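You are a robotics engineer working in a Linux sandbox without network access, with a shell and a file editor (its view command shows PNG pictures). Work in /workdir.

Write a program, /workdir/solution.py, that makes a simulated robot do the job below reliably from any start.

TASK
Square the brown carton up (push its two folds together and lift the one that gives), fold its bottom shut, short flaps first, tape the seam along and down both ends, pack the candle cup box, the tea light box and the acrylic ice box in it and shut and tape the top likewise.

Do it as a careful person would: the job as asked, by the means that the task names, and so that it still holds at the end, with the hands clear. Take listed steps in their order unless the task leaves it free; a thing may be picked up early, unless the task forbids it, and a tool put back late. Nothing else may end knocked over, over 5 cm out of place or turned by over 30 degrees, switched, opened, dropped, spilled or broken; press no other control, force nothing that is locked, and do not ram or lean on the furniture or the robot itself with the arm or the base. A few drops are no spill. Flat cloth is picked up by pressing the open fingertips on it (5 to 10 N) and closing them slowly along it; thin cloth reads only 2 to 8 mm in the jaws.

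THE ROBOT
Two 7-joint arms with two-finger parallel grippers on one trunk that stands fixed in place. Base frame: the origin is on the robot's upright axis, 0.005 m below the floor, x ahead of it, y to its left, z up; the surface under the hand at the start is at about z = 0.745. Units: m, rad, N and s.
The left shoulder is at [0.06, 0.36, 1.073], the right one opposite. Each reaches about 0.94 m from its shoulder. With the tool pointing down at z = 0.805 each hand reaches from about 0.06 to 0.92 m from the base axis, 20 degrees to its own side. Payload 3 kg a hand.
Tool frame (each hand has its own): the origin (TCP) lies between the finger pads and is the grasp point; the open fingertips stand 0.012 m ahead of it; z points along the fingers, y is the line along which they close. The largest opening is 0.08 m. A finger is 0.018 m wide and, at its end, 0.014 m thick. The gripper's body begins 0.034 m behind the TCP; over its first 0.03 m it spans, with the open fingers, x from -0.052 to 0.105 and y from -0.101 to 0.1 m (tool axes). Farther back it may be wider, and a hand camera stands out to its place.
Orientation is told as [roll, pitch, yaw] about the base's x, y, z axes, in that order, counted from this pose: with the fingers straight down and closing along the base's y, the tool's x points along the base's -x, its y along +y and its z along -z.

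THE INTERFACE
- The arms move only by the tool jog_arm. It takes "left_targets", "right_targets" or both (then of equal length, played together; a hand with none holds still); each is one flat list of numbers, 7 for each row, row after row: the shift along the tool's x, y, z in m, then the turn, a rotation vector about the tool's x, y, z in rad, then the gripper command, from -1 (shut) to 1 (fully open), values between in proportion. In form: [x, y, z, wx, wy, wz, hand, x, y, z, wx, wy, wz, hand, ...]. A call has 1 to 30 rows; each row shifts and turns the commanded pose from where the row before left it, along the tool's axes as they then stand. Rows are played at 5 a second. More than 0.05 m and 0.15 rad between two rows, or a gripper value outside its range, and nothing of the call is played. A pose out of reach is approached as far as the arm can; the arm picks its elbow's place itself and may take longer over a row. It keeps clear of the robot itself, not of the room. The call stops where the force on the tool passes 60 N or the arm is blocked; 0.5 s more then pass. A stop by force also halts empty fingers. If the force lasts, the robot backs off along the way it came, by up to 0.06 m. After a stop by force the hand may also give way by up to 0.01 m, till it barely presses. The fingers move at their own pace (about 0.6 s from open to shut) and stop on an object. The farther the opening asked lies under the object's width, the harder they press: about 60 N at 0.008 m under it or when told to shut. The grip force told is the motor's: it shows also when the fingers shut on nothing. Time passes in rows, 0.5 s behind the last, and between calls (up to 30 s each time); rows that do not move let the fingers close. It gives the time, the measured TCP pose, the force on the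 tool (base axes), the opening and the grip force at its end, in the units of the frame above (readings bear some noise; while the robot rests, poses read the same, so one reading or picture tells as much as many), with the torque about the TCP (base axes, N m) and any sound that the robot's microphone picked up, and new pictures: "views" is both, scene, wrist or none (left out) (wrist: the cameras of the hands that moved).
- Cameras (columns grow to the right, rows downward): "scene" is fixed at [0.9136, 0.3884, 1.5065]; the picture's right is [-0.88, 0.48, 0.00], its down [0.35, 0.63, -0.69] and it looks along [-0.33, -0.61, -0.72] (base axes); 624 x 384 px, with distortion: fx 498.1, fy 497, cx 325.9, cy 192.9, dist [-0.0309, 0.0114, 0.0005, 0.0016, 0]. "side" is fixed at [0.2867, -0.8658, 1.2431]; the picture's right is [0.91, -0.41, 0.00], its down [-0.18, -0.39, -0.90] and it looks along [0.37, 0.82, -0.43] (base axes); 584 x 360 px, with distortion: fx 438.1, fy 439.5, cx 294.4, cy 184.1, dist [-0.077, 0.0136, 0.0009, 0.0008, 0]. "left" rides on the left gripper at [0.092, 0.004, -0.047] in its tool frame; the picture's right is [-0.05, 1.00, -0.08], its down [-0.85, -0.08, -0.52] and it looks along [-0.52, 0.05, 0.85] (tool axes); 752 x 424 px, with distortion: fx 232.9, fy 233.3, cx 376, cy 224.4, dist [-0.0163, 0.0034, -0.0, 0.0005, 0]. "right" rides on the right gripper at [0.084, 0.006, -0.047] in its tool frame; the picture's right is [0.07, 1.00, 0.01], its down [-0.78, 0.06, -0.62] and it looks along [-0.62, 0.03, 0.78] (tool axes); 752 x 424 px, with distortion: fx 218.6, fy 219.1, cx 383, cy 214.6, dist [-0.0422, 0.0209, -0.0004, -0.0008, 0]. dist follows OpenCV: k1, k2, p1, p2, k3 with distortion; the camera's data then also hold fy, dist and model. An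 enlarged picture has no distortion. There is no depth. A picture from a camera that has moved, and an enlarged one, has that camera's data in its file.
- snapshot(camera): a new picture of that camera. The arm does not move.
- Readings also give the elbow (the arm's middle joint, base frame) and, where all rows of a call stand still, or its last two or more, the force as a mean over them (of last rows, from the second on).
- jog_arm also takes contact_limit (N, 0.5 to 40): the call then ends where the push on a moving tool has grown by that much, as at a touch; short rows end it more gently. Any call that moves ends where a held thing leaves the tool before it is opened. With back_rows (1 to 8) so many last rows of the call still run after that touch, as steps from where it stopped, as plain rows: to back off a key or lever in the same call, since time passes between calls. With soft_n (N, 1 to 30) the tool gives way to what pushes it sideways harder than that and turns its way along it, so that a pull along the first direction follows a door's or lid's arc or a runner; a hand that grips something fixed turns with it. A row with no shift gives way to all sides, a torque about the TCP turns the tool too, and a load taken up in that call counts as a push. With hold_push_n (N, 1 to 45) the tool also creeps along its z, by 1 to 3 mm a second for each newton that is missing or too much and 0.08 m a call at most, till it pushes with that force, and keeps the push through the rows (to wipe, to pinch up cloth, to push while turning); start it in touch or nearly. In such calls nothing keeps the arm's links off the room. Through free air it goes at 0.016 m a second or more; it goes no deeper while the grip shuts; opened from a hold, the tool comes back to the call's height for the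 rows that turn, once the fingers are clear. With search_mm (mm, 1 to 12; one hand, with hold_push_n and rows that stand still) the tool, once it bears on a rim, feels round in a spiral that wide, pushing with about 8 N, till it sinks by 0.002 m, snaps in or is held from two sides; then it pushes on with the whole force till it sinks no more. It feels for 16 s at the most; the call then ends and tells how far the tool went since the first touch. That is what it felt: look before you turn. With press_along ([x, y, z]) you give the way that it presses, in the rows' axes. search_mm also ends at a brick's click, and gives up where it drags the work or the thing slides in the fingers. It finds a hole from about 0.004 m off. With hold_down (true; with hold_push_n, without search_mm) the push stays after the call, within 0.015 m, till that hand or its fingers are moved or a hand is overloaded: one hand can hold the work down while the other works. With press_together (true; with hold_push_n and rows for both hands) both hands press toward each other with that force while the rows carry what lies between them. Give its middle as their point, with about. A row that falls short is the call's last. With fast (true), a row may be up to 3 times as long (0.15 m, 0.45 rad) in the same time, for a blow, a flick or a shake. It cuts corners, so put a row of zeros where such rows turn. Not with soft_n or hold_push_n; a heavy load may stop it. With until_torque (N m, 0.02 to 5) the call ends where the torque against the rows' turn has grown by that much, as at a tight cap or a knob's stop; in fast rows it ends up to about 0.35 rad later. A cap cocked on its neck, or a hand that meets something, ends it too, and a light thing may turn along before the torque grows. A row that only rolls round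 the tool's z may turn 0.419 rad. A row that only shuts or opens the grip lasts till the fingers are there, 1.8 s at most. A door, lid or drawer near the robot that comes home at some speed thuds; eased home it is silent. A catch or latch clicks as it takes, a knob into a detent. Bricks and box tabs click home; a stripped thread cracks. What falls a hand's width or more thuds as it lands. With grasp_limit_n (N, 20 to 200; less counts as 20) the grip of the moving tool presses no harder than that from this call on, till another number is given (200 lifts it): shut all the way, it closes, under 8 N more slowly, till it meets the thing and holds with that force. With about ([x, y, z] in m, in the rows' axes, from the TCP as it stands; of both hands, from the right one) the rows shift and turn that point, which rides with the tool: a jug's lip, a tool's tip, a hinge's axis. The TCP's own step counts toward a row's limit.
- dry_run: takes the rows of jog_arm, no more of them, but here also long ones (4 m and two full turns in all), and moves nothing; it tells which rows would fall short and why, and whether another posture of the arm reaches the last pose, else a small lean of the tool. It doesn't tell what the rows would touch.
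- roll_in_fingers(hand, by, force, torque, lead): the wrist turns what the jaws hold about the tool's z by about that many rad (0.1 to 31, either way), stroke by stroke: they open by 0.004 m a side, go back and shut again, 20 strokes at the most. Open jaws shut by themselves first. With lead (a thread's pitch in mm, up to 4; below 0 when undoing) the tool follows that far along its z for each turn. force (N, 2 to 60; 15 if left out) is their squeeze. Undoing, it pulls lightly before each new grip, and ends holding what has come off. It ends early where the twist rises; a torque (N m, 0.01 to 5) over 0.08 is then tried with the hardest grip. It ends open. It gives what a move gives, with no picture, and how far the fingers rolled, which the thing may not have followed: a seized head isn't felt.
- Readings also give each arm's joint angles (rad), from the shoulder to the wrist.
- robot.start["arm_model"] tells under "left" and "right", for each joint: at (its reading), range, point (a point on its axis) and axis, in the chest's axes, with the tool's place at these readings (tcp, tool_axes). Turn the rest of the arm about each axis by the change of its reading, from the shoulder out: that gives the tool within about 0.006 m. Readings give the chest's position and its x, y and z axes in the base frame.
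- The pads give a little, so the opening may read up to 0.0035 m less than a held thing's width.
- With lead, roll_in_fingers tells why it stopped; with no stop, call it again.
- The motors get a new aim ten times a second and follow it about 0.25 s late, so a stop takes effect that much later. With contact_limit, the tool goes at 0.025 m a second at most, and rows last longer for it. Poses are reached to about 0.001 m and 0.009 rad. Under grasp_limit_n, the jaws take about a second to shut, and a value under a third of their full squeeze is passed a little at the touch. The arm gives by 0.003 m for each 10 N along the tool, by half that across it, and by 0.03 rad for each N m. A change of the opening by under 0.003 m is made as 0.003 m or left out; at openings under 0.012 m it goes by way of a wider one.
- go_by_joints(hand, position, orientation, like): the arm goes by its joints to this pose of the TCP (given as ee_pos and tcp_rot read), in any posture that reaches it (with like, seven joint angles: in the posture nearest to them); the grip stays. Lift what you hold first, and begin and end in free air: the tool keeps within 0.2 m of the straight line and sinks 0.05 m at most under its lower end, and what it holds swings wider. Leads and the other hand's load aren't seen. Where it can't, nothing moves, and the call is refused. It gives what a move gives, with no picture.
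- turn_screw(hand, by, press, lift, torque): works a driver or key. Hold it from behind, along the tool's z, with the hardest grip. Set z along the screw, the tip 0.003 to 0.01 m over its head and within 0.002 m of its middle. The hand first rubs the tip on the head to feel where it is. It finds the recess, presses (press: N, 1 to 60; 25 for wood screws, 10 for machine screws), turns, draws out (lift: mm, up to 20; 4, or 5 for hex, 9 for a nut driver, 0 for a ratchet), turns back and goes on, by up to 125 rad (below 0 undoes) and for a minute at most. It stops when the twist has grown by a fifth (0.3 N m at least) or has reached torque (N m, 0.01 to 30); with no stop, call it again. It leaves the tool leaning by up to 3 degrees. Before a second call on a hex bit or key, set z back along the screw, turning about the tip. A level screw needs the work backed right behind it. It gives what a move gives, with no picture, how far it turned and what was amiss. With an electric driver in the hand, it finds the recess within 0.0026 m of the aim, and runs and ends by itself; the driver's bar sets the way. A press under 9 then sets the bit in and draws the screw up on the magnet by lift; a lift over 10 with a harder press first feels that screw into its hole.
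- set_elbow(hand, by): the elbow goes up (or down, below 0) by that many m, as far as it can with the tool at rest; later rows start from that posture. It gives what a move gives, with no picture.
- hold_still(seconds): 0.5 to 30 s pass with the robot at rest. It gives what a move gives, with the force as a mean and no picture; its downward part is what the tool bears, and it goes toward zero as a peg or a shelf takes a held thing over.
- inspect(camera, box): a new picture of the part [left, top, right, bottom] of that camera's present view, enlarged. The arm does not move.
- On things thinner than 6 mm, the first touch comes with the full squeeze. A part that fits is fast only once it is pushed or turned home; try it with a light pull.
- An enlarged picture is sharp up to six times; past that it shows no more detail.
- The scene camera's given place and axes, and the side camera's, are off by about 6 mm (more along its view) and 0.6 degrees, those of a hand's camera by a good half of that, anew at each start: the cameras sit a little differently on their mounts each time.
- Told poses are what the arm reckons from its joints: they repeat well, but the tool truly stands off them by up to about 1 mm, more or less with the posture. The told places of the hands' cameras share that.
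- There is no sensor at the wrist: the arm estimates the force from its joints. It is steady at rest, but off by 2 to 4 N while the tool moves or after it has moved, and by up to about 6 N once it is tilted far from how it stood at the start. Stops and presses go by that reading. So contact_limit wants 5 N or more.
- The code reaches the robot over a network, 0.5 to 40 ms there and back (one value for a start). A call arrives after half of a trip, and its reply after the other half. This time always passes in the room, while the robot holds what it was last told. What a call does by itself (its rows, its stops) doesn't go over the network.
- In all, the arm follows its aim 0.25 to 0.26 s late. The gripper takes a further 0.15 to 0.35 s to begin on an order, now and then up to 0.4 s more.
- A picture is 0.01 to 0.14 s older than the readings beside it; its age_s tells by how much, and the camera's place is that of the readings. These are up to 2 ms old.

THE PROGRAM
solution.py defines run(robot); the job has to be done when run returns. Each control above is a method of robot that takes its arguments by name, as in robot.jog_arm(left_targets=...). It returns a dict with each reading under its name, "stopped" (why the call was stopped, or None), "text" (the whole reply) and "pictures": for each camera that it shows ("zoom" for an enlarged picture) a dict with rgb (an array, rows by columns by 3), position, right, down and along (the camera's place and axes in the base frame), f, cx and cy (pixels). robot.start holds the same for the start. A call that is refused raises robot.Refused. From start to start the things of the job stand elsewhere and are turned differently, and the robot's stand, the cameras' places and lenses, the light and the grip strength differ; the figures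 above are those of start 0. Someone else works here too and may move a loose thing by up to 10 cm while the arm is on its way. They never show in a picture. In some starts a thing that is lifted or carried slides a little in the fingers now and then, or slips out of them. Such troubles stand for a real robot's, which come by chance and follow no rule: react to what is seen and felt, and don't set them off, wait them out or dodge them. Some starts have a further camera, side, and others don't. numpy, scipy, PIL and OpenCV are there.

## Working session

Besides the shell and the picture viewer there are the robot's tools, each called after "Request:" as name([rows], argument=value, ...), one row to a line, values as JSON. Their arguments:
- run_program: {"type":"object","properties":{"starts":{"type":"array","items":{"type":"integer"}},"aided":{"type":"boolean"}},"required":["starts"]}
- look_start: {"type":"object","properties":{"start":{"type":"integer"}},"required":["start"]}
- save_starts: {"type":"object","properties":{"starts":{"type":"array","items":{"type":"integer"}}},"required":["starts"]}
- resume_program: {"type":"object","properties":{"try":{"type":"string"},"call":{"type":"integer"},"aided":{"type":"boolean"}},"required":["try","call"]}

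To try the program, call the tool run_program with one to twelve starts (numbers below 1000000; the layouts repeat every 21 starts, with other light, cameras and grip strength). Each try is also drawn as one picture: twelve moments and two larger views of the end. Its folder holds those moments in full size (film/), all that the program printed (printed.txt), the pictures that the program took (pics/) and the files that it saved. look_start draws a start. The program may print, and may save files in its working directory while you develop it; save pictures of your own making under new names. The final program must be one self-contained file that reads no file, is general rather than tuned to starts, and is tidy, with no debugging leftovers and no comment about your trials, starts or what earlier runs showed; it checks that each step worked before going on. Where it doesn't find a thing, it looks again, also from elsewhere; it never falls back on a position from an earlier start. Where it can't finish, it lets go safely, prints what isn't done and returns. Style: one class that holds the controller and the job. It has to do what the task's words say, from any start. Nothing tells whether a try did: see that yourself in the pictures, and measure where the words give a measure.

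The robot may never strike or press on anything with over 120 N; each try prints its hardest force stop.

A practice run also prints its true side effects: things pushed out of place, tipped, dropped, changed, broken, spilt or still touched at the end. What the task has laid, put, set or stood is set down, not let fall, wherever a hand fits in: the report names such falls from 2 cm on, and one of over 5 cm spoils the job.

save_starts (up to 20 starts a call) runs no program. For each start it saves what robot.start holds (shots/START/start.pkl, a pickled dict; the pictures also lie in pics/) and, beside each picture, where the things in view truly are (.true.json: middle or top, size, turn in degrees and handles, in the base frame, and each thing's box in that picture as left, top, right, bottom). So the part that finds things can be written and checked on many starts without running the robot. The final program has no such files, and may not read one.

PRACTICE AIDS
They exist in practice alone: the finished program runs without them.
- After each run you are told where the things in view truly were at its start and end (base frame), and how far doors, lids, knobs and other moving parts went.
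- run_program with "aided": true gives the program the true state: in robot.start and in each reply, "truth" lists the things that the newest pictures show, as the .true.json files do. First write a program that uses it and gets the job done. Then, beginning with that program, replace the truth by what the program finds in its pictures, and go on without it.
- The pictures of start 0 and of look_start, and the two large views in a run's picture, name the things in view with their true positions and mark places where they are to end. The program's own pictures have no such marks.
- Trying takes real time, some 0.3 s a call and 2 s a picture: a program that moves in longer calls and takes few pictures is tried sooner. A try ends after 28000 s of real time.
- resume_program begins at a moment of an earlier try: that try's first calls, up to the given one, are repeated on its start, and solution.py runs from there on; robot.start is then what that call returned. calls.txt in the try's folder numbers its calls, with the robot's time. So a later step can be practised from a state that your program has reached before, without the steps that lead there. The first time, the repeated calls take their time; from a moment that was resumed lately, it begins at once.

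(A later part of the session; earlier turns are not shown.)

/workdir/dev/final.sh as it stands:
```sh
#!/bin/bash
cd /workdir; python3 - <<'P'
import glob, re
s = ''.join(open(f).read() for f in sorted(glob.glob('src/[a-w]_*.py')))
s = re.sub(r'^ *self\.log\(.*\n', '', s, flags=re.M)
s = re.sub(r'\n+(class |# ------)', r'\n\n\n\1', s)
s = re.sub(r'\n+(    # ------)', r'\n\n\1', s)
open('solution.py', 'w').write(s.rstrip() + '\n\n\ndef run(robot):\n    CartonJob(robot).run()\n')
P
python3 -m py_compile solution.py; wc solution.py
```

```bash
cd /workdir && cat src/h_tape.py src/d_plan.py
```

```text
    # ------------------------------------------------------------------ tape

    def hold_down(self, along, axes, opening):
        """Presses the left fingertips on the long flaps, so that they lie shut."""
        spot = self.carton.middle + seam(self.carton) * along + UP * TO_SHUT_FACE
        pose = touching(spot, UP, axes), axes, jaws(opening)
        if self.holding_down:
            self.travel({"left": raised(pose, 0.07)})
        else:
            self.approach(self.carton, {"left": raised(pose, 0.07)})
        free = self.force("left")[2]
        self.move({"left": raised(pose, 0.005)}, speed=0.05)
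        self.move({"left": raised(pose, -0.006)}, speed=0.02)
        self.shift(["left"], UP * 0.00035 * (self.force("left")[2] - free - HOLDING_FORCE), speed=0.02)
        self.holding_down = True
        self.log("holding")

    def roll(self, *places, speed=0.04):
        """Brings the gun's roller through places: along the seam, over the carton's middle, and the gun's slope."""
        way = []
        for place in places:
            count = int(abs(place[2] - self.roller[2]) / 5) + 1
            way += [self.holding(rolling(self.carton, *step))
                    for step in np.linspace(self.roller, place, count + 1)[1:]]
            self.roller = np.array(place)
        self.follow({"right": way + way[-1:] * 2}, speed=speed, spin=0.45)
        self.log("roll")

    def roller_place(self):
        position, axes = self.pose("right")
        offset = position + axes @ (self.load.offset + self.load.axes @ ROLLER) - self.carton.middle
        return np.array([offset @ seam(self.carton), offset[2]])

    def press(self, normal, *places):
        """Rolls through places on a surface whose normal is given in the section. Tape sticks only under a firm
        roller, so each aim lies as far beyond where the roller stands as the arm gives under the rolling force."""
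        direction = seam(self.carton) * normal[0] + UP * normal[1]
        for place in places:
            lever = np.cross(rolling(self.carton, *place).frame @ ROLLER, direction)
            beyond = 0.001 + ROLLING_FORCE * (0.00015 + 0.03 * lever @ lever)
            self.roll(place - np.r_[normal, 0] * ((place[:2] - self.roller_place()) @ normal + beyond))

    def feel(self, normal):
        """Brings the roller onto a surface."""
        direction = seam(self.carton) * normal[0] + UP * normal[1]
        free = self.force("right") @ direction
        for _ in range(6):
            self.press(normal, self.roller)
            if self.force("right") @ direction - free > 4 or "rip" in self.heard():
                return
        raise RuntimeError("the roller does not meet the carton")

    def straighten_gun(self):
        """The left hand looks at the hanging gun, and pushes it straight where it has drooped in the right
        one's fingers."""
        load, ahead, (position, axes) = self.load, seam(self.carton), self.aim["right"]
        for _ in range(3):
            self.travel({"left": (self.carton.middle - ahead * 0.04 + UP * 0.34, lean(-ahead, 45), OPEN)})
            self.look_at_load("left", DROOPS)
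            if load.axes[2, 0] < sin(2.5):
                return
            load.axes, tool = DOWN, lean(axes[:, 2], 70)
            plate = position + axes @ (load.offset + DOWN @ SIDE_PLATE - UP * 0.005)
            pose = touching(plate, axes[:, 2], tool), tool, jaws(0.014)
            before, away = ((pose[0] + axes[:, 2] * distance, *pose[1:]) for distance in (0.08, 0.16))
            self.follow({"left": [raised(away, 0.1), before]})
            self.follow({"left": [pose] * 3}, speed=0.04)
            self.log("straightened")
            self.follow({"left": [before, raised(away, 0.1)]})
        raise RuntimeError("the tape gun does not sit straight")

    def tape_far_end(self):
        self.roll((0.112, 0.005, 10))
        self.feel((1, 0))
        self.press((1, 0), *((0.1, height, 10) for height in (0.005, 0.024, 0.042)))
        self.roll((self.roller[0], 0.064, 10), (0.087, 0.064, 10))

    def tape_seam(self):
        """Rolls along the seam, while the left hand changes from its near end to its far one."""
        left = sides(self.carton, True)["left"]
        places = [(along, 0.06, slope) for along, slope in SEAM]
        self.feel((0, 1))
        self.press((0, 1), *places[:4])
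        self.shift(["left"], UP * 0.06, speed=0.1)
        self.move({"left": (self.aim["left"][0] + left * 0.2 + UP * 0.03, lean(left, 15), jaws(0.028))})
        self.press((0, 1), *places[4:])
        self.hold_down(0.06, lean(left, 15), 0.028)

    def tape_near_end(self):
        """Rolls down the near wall, from just under its edge, and tips the gun till its blade cuts the tape."""
        self.roll((-0.097, 0.061, -52), (-0.117, 0.064, -62), (-0.117, 0.034, -65), (-0.111, 0.034, -65), speed=0.025)
        self.feel((-1, 0))
        self.press((-1, 0), *((-0.1, height, -65) for height in (0.031, 0.018, 0.005, 0.002)))
        for slope in range(-54, -11, 6):
            self.roll((*self.roller[:2], slope))
            if "snap" in self.heard():
                break
        self.roll((-0.13, 0.01, slope))

    def check_tape(self):
        """Looks at the strip from several places, since glare hides a part of it from any one."""
        carton, hand = self.carton, nearer_hands(self.carton)[0]
        views = self.find(carton)
        self.make_way(hand)
        for out in (seam(carton), -seam(carton)):
            views += self.look_from({hand: (carton.middle + out * 0.1 + UP * 0.15, lean(out, 0), OPEN)})
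        contrast = np.max([tape_contrast(view, carton) for view in views], axis=0)
        self.log("taped", contrast)
        require(contrast.min() > 0.08, "the tape does not lie along the seam and down both ends")

    def lay_strip(self):
        """Lays one strip up the far end, along the seam and down the near end."""
        carton = self.carton
        self.ready_gun()
        self.restore_carton()
        self.roller = 0.14, 0.12, 10
        self.hang_gun(rolling(carton, *self.roller))
        self.straighten_gun()
        self.hold_down(-0.07, lean(-seam(carton), 20), 0.074)
        self.roll(self.roller, (0.14, 0.005, 10), speed=0.15)
        self.settle(["right"])
        self.aim["right"] = self.pose("right")
        self.tape_far_end()
        self.tape_seam()
        self.tape_near_end()
        self.holding_down, self.strip_cut, carton.folds[:] = False, True, 90
        self.shift(["left"], UP * 0.08, speed=0.1)
        self.home("left")
        self.roll((-0.13, 0.15, -10), speed=0.15)
        self.set_down(changed(self.gun))

    def tape(self):
        """Lays a strip, unless an attempt that was cut short has laid one, and checks it."""
        if not self.strip_cut:
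            self.lay_strip()
        self.strip_cut = False
        self.check_tape()
    # ------------------------------------------------------------------ planning

    def on_table(self, points):
        """How far each point lies inside the table's edges."""
        return np.min([1 + 0 * points @ X] + [offset - points @ normal for normal, offset in self.table_edges], axis=0)

    def standing(self, place, yaw, shut, folds=0.0):
        """The squared carton as it would stand on its flaps' tips or on its shut bottom."""
        middle = np.r_[place[:2], self.table + (TO_SHUT_FACE if shut else TO_FLAP_TIPS)]
        return thing("carton", middle, yaw, lying=False, angle=90.0, folds=np.full(4, folds), lower_fold=90 * shut)

    def upended(self, carton):
        """The carton on its flaps' tips at the place of the work, turned the shortest way for work on the
        short flaps."""
        yaw = carton.yaw + wrap(self.work.yaws[False] - carton.yaw, 180)
        return changed(self.standing(self.work.place, yaw, False), angle=carton.angle)

    def ways_to_raise(self, carton, away):
        """The ways to the lying carton's flap of those hands that reach the place where it is to stand."""
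        ways, goal = raising(carton, away), self.upended(carton)
        return [(hand, pose) for hand, pose in ways
                if strain(hand, *dangling(pose, carton, goal, 0.06)) < 0.995] or ways

    def work_at(self, yaw, long, states):
        """The hands' outermost stages round a carton at the origin, and the room that this work takes up.
        Each state tells whether the carton stands on its shut bottom, and whether its upper end is being closed."""
        stages, items = [], []
        for shut, closing in states:
            carton = self.standing(np.zeros(2), yaw, shut, -55.0 * shut)
            stages += [{"left": on_flap(*flap, 12)} for flap in swivelling(carton, carton.middle, -90)[::3]]
            items += [changed(carton, yaw=yaw + by) for by in (0, 30, 60)]
            if shut:
                stages += [bending(held_flaps(carton, long), *stage) for stage in ((107, 0.08), (55, 0))]
            elif long:
                stages += [clasping(carton, *stage)
                           for stage in ((0, 0, -0.03), (0.06, 60, 0), (0.06, 120, 0), (-0.048, 180, -0.03))]
            if closing:
                guns = [rolling(carton, *place) for place in TAPE_CORNERS if long]
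                stages += [pushing(carton, sides(carton, long), *stage) for stage in ((-62, 0.05), (-25, 0))]
                stages += [trapping(carton, fold, 0, away)
                           for fold in (carton.folds[1], 60) for away in (0, 0.04) if not long]
                stages += [{"right": (gun.middle, gun.frame @ DOWN)} for gun in guns]
                items += guns
        return stages, taken_up(stages, items)

    def plan_work(self):
        """Chooses where the carton is to stand, and its yaws for work on the long and on the short flaps."""
        places, options = level_grid(X * 0.56, 10, 0.016).reshape(-1, 3), {True: [], False: []}
        states = (False, True), (True, False), (True, True)
        for long, yaw in ((True, 0), (True, 5), (True, 10), (False, -100), (False, -90), (False, -80)):
            stages, points = self.work_at(yaw, long, states[::2])
            leaflet, gun = (clearance(points + places[:, None], blocks_of([item])) for item in (self.leaflet, self.gun))
            cost = risk(reach_to_spare(stages, places), leaflet, self.on_table(places) - 0.11) + 0.1 * risk(gun.clip(0))
            options[long].append((cost + 0.004 * abs(wrap(yaw, 90)) + 0.5 * length(places - X * 0.56), yaw))
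        best = sum(np.min([*map(first, choices)], axis=0) for choices in options.values()).argmin()
        yaws = {long: min(choices, key=lambda choice: choice[0][best])[1] for long, choices in options.items()}
        ahead, whole = (np.concatenate([self.work_at(yaw, long, part)[1] for long, yaw in yaws.items()]) + places[best]
                        for part in (states[:2], states[::2]))
        self.work = SimpleNamespace(place=places[best], yaws=yaws, room_ahead=ahead, whole_room=whole,
                                    tall=self.standing(places[best], yaws[True], False, 45.0),
                                    splayed=self.standing(places[best], yaws[False], True, -55.0),
                                    gun=self.within_grasp(self.gun, [self.leaflet]))
        self.log("work")

    def plan_opening(self):
        """Chooses where the flat carton is to be opened. Returns it there, and the room that squaring it up takes."""
        flat, fixed, options = self.carton, blocks_of([self.leaflet, self.gun]), []
        shifts = level_grid(self.work.place - flat.middle * [1, 1, 0], 10, 0.02).reshape(-1, 3)
        gun_way = self.way_of_gun(self.leaflet)
        for by in range(-100, 101, 10):
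            turned, ajar = (changed(flat, yaw=flat.yaw + by, angle=angle) for angle in (FLAT, 35))
            stages, ways = [opening(turned, *stage) for stage in OPENING[::3]], self.ways_to_raise(ajar, 0.02)
            points = taken_up(stages + [dict(ways)], [turned])
            ends = flat.middle + heading(turned.yaw) * [[-0.095], [0.2]] + shifts[:, None]
            cost = risk(reach_to_spare(stages, shifts) - 0.01, most_room(ways, shifts, fixed) - 0.01,
                        clearance(points + shifts[:, None], fixed),
                        self.on_table(flat.middle + shifts) - 0.08, self.on_table(ends).min(axis=1) - 0.03)
            cost += 8 * (0.01 - self.apart(ajar, shifts, gun_way)).clip(0)
            options += [(effort, changed(turned, middle=flat.middle + shift), points + shift)
                        for effort, shift in zip(cost + 0.7 * length(shifts) + 0.001 * abs(by), shifts) if effort < 3]
        least = min(clearance(outline(flat), fixed), 0.01) - 0.003
        standing = [self.standing(self.work.place, yaw, True) for yaw in range(0, 180, 15)]
        for _, goal, points in sorted(options, key=first):
            if clearance(taken_up([], between(flat, goal)), fixed) > least:
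                return goal, np.r_[points, taken_up([], standing)]
        raise RuntimeError("there is no room to open the carton")

    def others(self, *items):
        names = [item.name for item in items]
        return [other for other in (self.leaflet, self.gun, self.carton, *self.boxes)
                if other and other.name not in names]

    def free_grips(self, item, pitches=PITCHES):
        return [way for way in grips(item, pitches) if room(*way, blocks_of(self.others(item))) > 0.002]

    def shifts_on_table(self, item, cells, cell):
        """The shifts that leave a thing safely on the table, and its outline after each."""
        shifts = level_grid(0 * X, cells, cell).reshape(-1, 3)
        rims = outline(item) + shifts[:, None]
        safe = self.on_table(rims).min(axis=1) > (0.005 if item.name in BOXES else -0.03)
        safe &= length((item.middle + shifts)[:, :2]) < 1.05
        return shifts[safe], rims[safe]

    def within_grasp(self, item, others, pitches=PITCHES):
        """The thing at the nearest place that it can slide to among the others, and where it is good to grip.
        It is turned only if need be."""
        solid = blocks_of(others)
        least = min(clearance(outline(item), solid), 0.006) - 0.002
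        ways = [way for way in tows(item) + presses(item) if room(*way, solid) > -0.005] or presses(item)
        for by in (0, 45, -45, 90, -90):
            turned = changed(item, yaw=item.yaw + by)
            shifts = self.shifts_on_table(turned, 30, 0.01)[0]
            ends = [(hand, carried(pose, item, turned)) for hand, pose in ways]
            cost = risk(most_room(grips(turned, pitches), shifts, solid) - 0.003) + 0.5 * length(shifts)
            cost += 0.2 * risk(most_room(ends, shifts, solid).clip(0))
            for share in np.linspace(0.1, 1, 10):
                rim = outline(changed(item, yaw=item.yaw + by * share))
                cost += clearance(rim + shifts[:, None] * share, solid) < least
            if cost.min(initial=1) < 1:
                return changed(turned, middle=item.middle + shifts[cost.argmin()])
        raise RuntimeError("the %s cannot be got at" % item.name)

    def uncovering(self, item, pitches):
        """The least shift of the squared carton that leaves room to grip a thing, or to slide one that is beyond grip.
        Failing this, one that leaves room to set it down elsewhere; else None."""
        carton = self.carton
        solid, rest = blocks_of(self.others(carton)), blocks_of(self.others(item, carton))
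        ways = grips(item, pitches) if most_room(grips(item, PITCHES), 0, rest) > 0.002 else tows(item) + presses(item)
        if most_room(ways, 0, rest + bulk(carton)) > 0.002 and not self.free_grips(item):
            return None
        shifts = self.shifts_on_table(changed(carton, folds=np.zeros(4)), 14, 0.015)[0]
        freed = np.max([np.minimum(clearance(arm_points(hand, *pose) - shifts[:, None], bulk(carton)) - 0.008,
                                   room(hand, pose, rest)) for hand, pose in ways], axis=0)
        points = taken_up([shifting(carton)], [carton])
        passing = np.min([clearance(points + shifts[:, None] * share, solid)
                          for share in np.linspace(0.2, 1, 5)], axis=0)
        stages = [shifting(carton), {nearer_hands(item)[0]: (carton.middle, DOWN)}]
        cost = risk(passing, reach_to_spare(stages, shifts), self.on_table(carton.middle + shifts) - 0.06)
        away = shifts @ unit(carton.middle - item.middle) * bool(self.free_grips(item))
        cost += np.minimum(risk(freed - 0.002), 1.15 - 4.5 * away.clip(0, 0.12))
        cost += 0.5 * length(shifts) + (length(shifts) < 0.021)
        return shifts[cost.argmin()] if cost.min() < 1 else None

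    def moves_ahead(self, item, shifts):
        """How often a thing would have to be moved again before it is used, for each shift of these."""
        work, fixed = self.work, [self.leaflet, self.work.gun if item.name in BOXES else None]
        upright = most_room(grips(item, PACKING.get(item.name, [0])[-1:]), shifts, blocks_of([work.splayed, *fixed]))
        hidden = [most_room(grips(item, PITCHES), shifts, blocks_of([carton, *fixed])) < 0.015
                  for carton in (work.tall, work.splayed)]
        in_the_way = np.minimum(self.apart(item, shifts, work.room_ahead), upright) < 0.015
        before_gun = risk((self.apart(item, shifts, work.gun_way) - 0.012).clip(0)) * (item.name in BOXES)
        return sum(hidden) + in_the_way + 3 * before_gun

    def apart(self, item, shifts, busy):
        return clearance(busy[busy[:, 2] < self.table + 0.08] - shifts[:, None], blocks_of([item]))

    def free_spot(self, item, busy, pitches):
        """The thing at a place that it can be lifted to and gripped at again, or None. That is clear of the busy points
        or, failing this, nearer the middle, where the other hand can take it on."""
        others, options = self.others(item), []
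        solid, loose = blocks_of(others), blocks_of([other for other in others if other.name in (*BOXES, "tape gun")])
        for by in range(-90, 91, 30):
            turned = changed(item, yaw=item.yaw + by)
            if item.name in BOXES:
                turned.middle = np.r_[item.middle[:2], self.table + item.size[2] / 2]
            shifts, rims = self.shifts_on_table(turned, 40, 0.015)
            cost = risk(clearance(rims, solid) - 0.005, clearance(rims, loose) - 0.03,
                        self.on_table(rims).min(axis=1) + 0.01)
            shifts, cost = shifts[cost < 1], cost[cost < 1]
            ways = [(hand, carried(pose, item, turned)) for hand, pose in self.free_grips(item)]
            cost += risk(most_room(ways, shifts, solid) - 0.003)
            shifts, cost = shifts[cost < 1], cost[cost < 1]
            margins = self.apart(turned, shifts, busy) - 0.012, most_room(grips(turned, pitches), shifts, solid) - 0.005
            parked = risk(*margins) + 0.5 * (length(shifts) + self.moves_ahead(turned, shifts))
            passed_on = 6 + 5 * length(item.middle + shifts - self.work.place)
            effort = np.where(np.min(margins, axis=0) > 0, parked, passed_on) + cost + 0.0003 * abs(by)
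            options += [(value, changed(turned, middle=turned.middle + shift)) for value, shift in zip(effort, shifts)]
        least, spot = min(options, key=first, default=(6, item))
        if least >= 6:
            return None if near(item, spot, 0.04, 360) else spot
        waiting = [box for box in self.boxes if box is not item and clearance(busy, blocks_of([box])) < 0.012]
        return leaving_room([option for option in options if option[0] < 6], len(waiting))
```

```bash
cd /workdir && awk 'length>120' solution.py; OMP_NUM_THREADS=1 python3 dev/smoke.py 2>&1 | tail -5; dev/final.sh; cp solution.py old/final_ctx23a.py; diff old/final_ctx22a.py solution.py
```

```text
The carton is packed, shut and taped.
509 calls
  2120  13416 111906 solution.py
906c906
<         self.work = self.gun_home = self.load = self.slipped = self.roller = None
---
>         self.work = self.gun_home = self.load = self.slipped = self.roller = self.close_look = None
1187c1187,1188
<         """Travels to poses close by a thing, and makes sure that it has not been moved meanwhile."""
---
>         """Travels to poses close by a thing, and makes sure that it has not been moved meanwhile: it has to show where
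>         it was found, or where the last close look showed it."""
1192c1193,1195
<         require(near(seen, item, 0.008 if support > 0.33 else 0.02, 6), "the %s has been moved" % item.name)
---
>         before, self.close_look = self.close_look or item, seen
>         require(near(seen, item, 0.008 if support > 0.33 else 0.02, 6) or near(seen, before, 0.005, 3),
>                 "the %s has been moved" % item.name)
1393c1396,1397
<         self.follow({hand: [carried(self.pose(hand), item, step) for step in steps]}, speed=0.07, spin=0.4)
---
>         self.follow({hand: [carried(self.pose(hand), item, step) for step in steps]},
>                     speed=0.07, spin=0.4, contact_limit=25)
```

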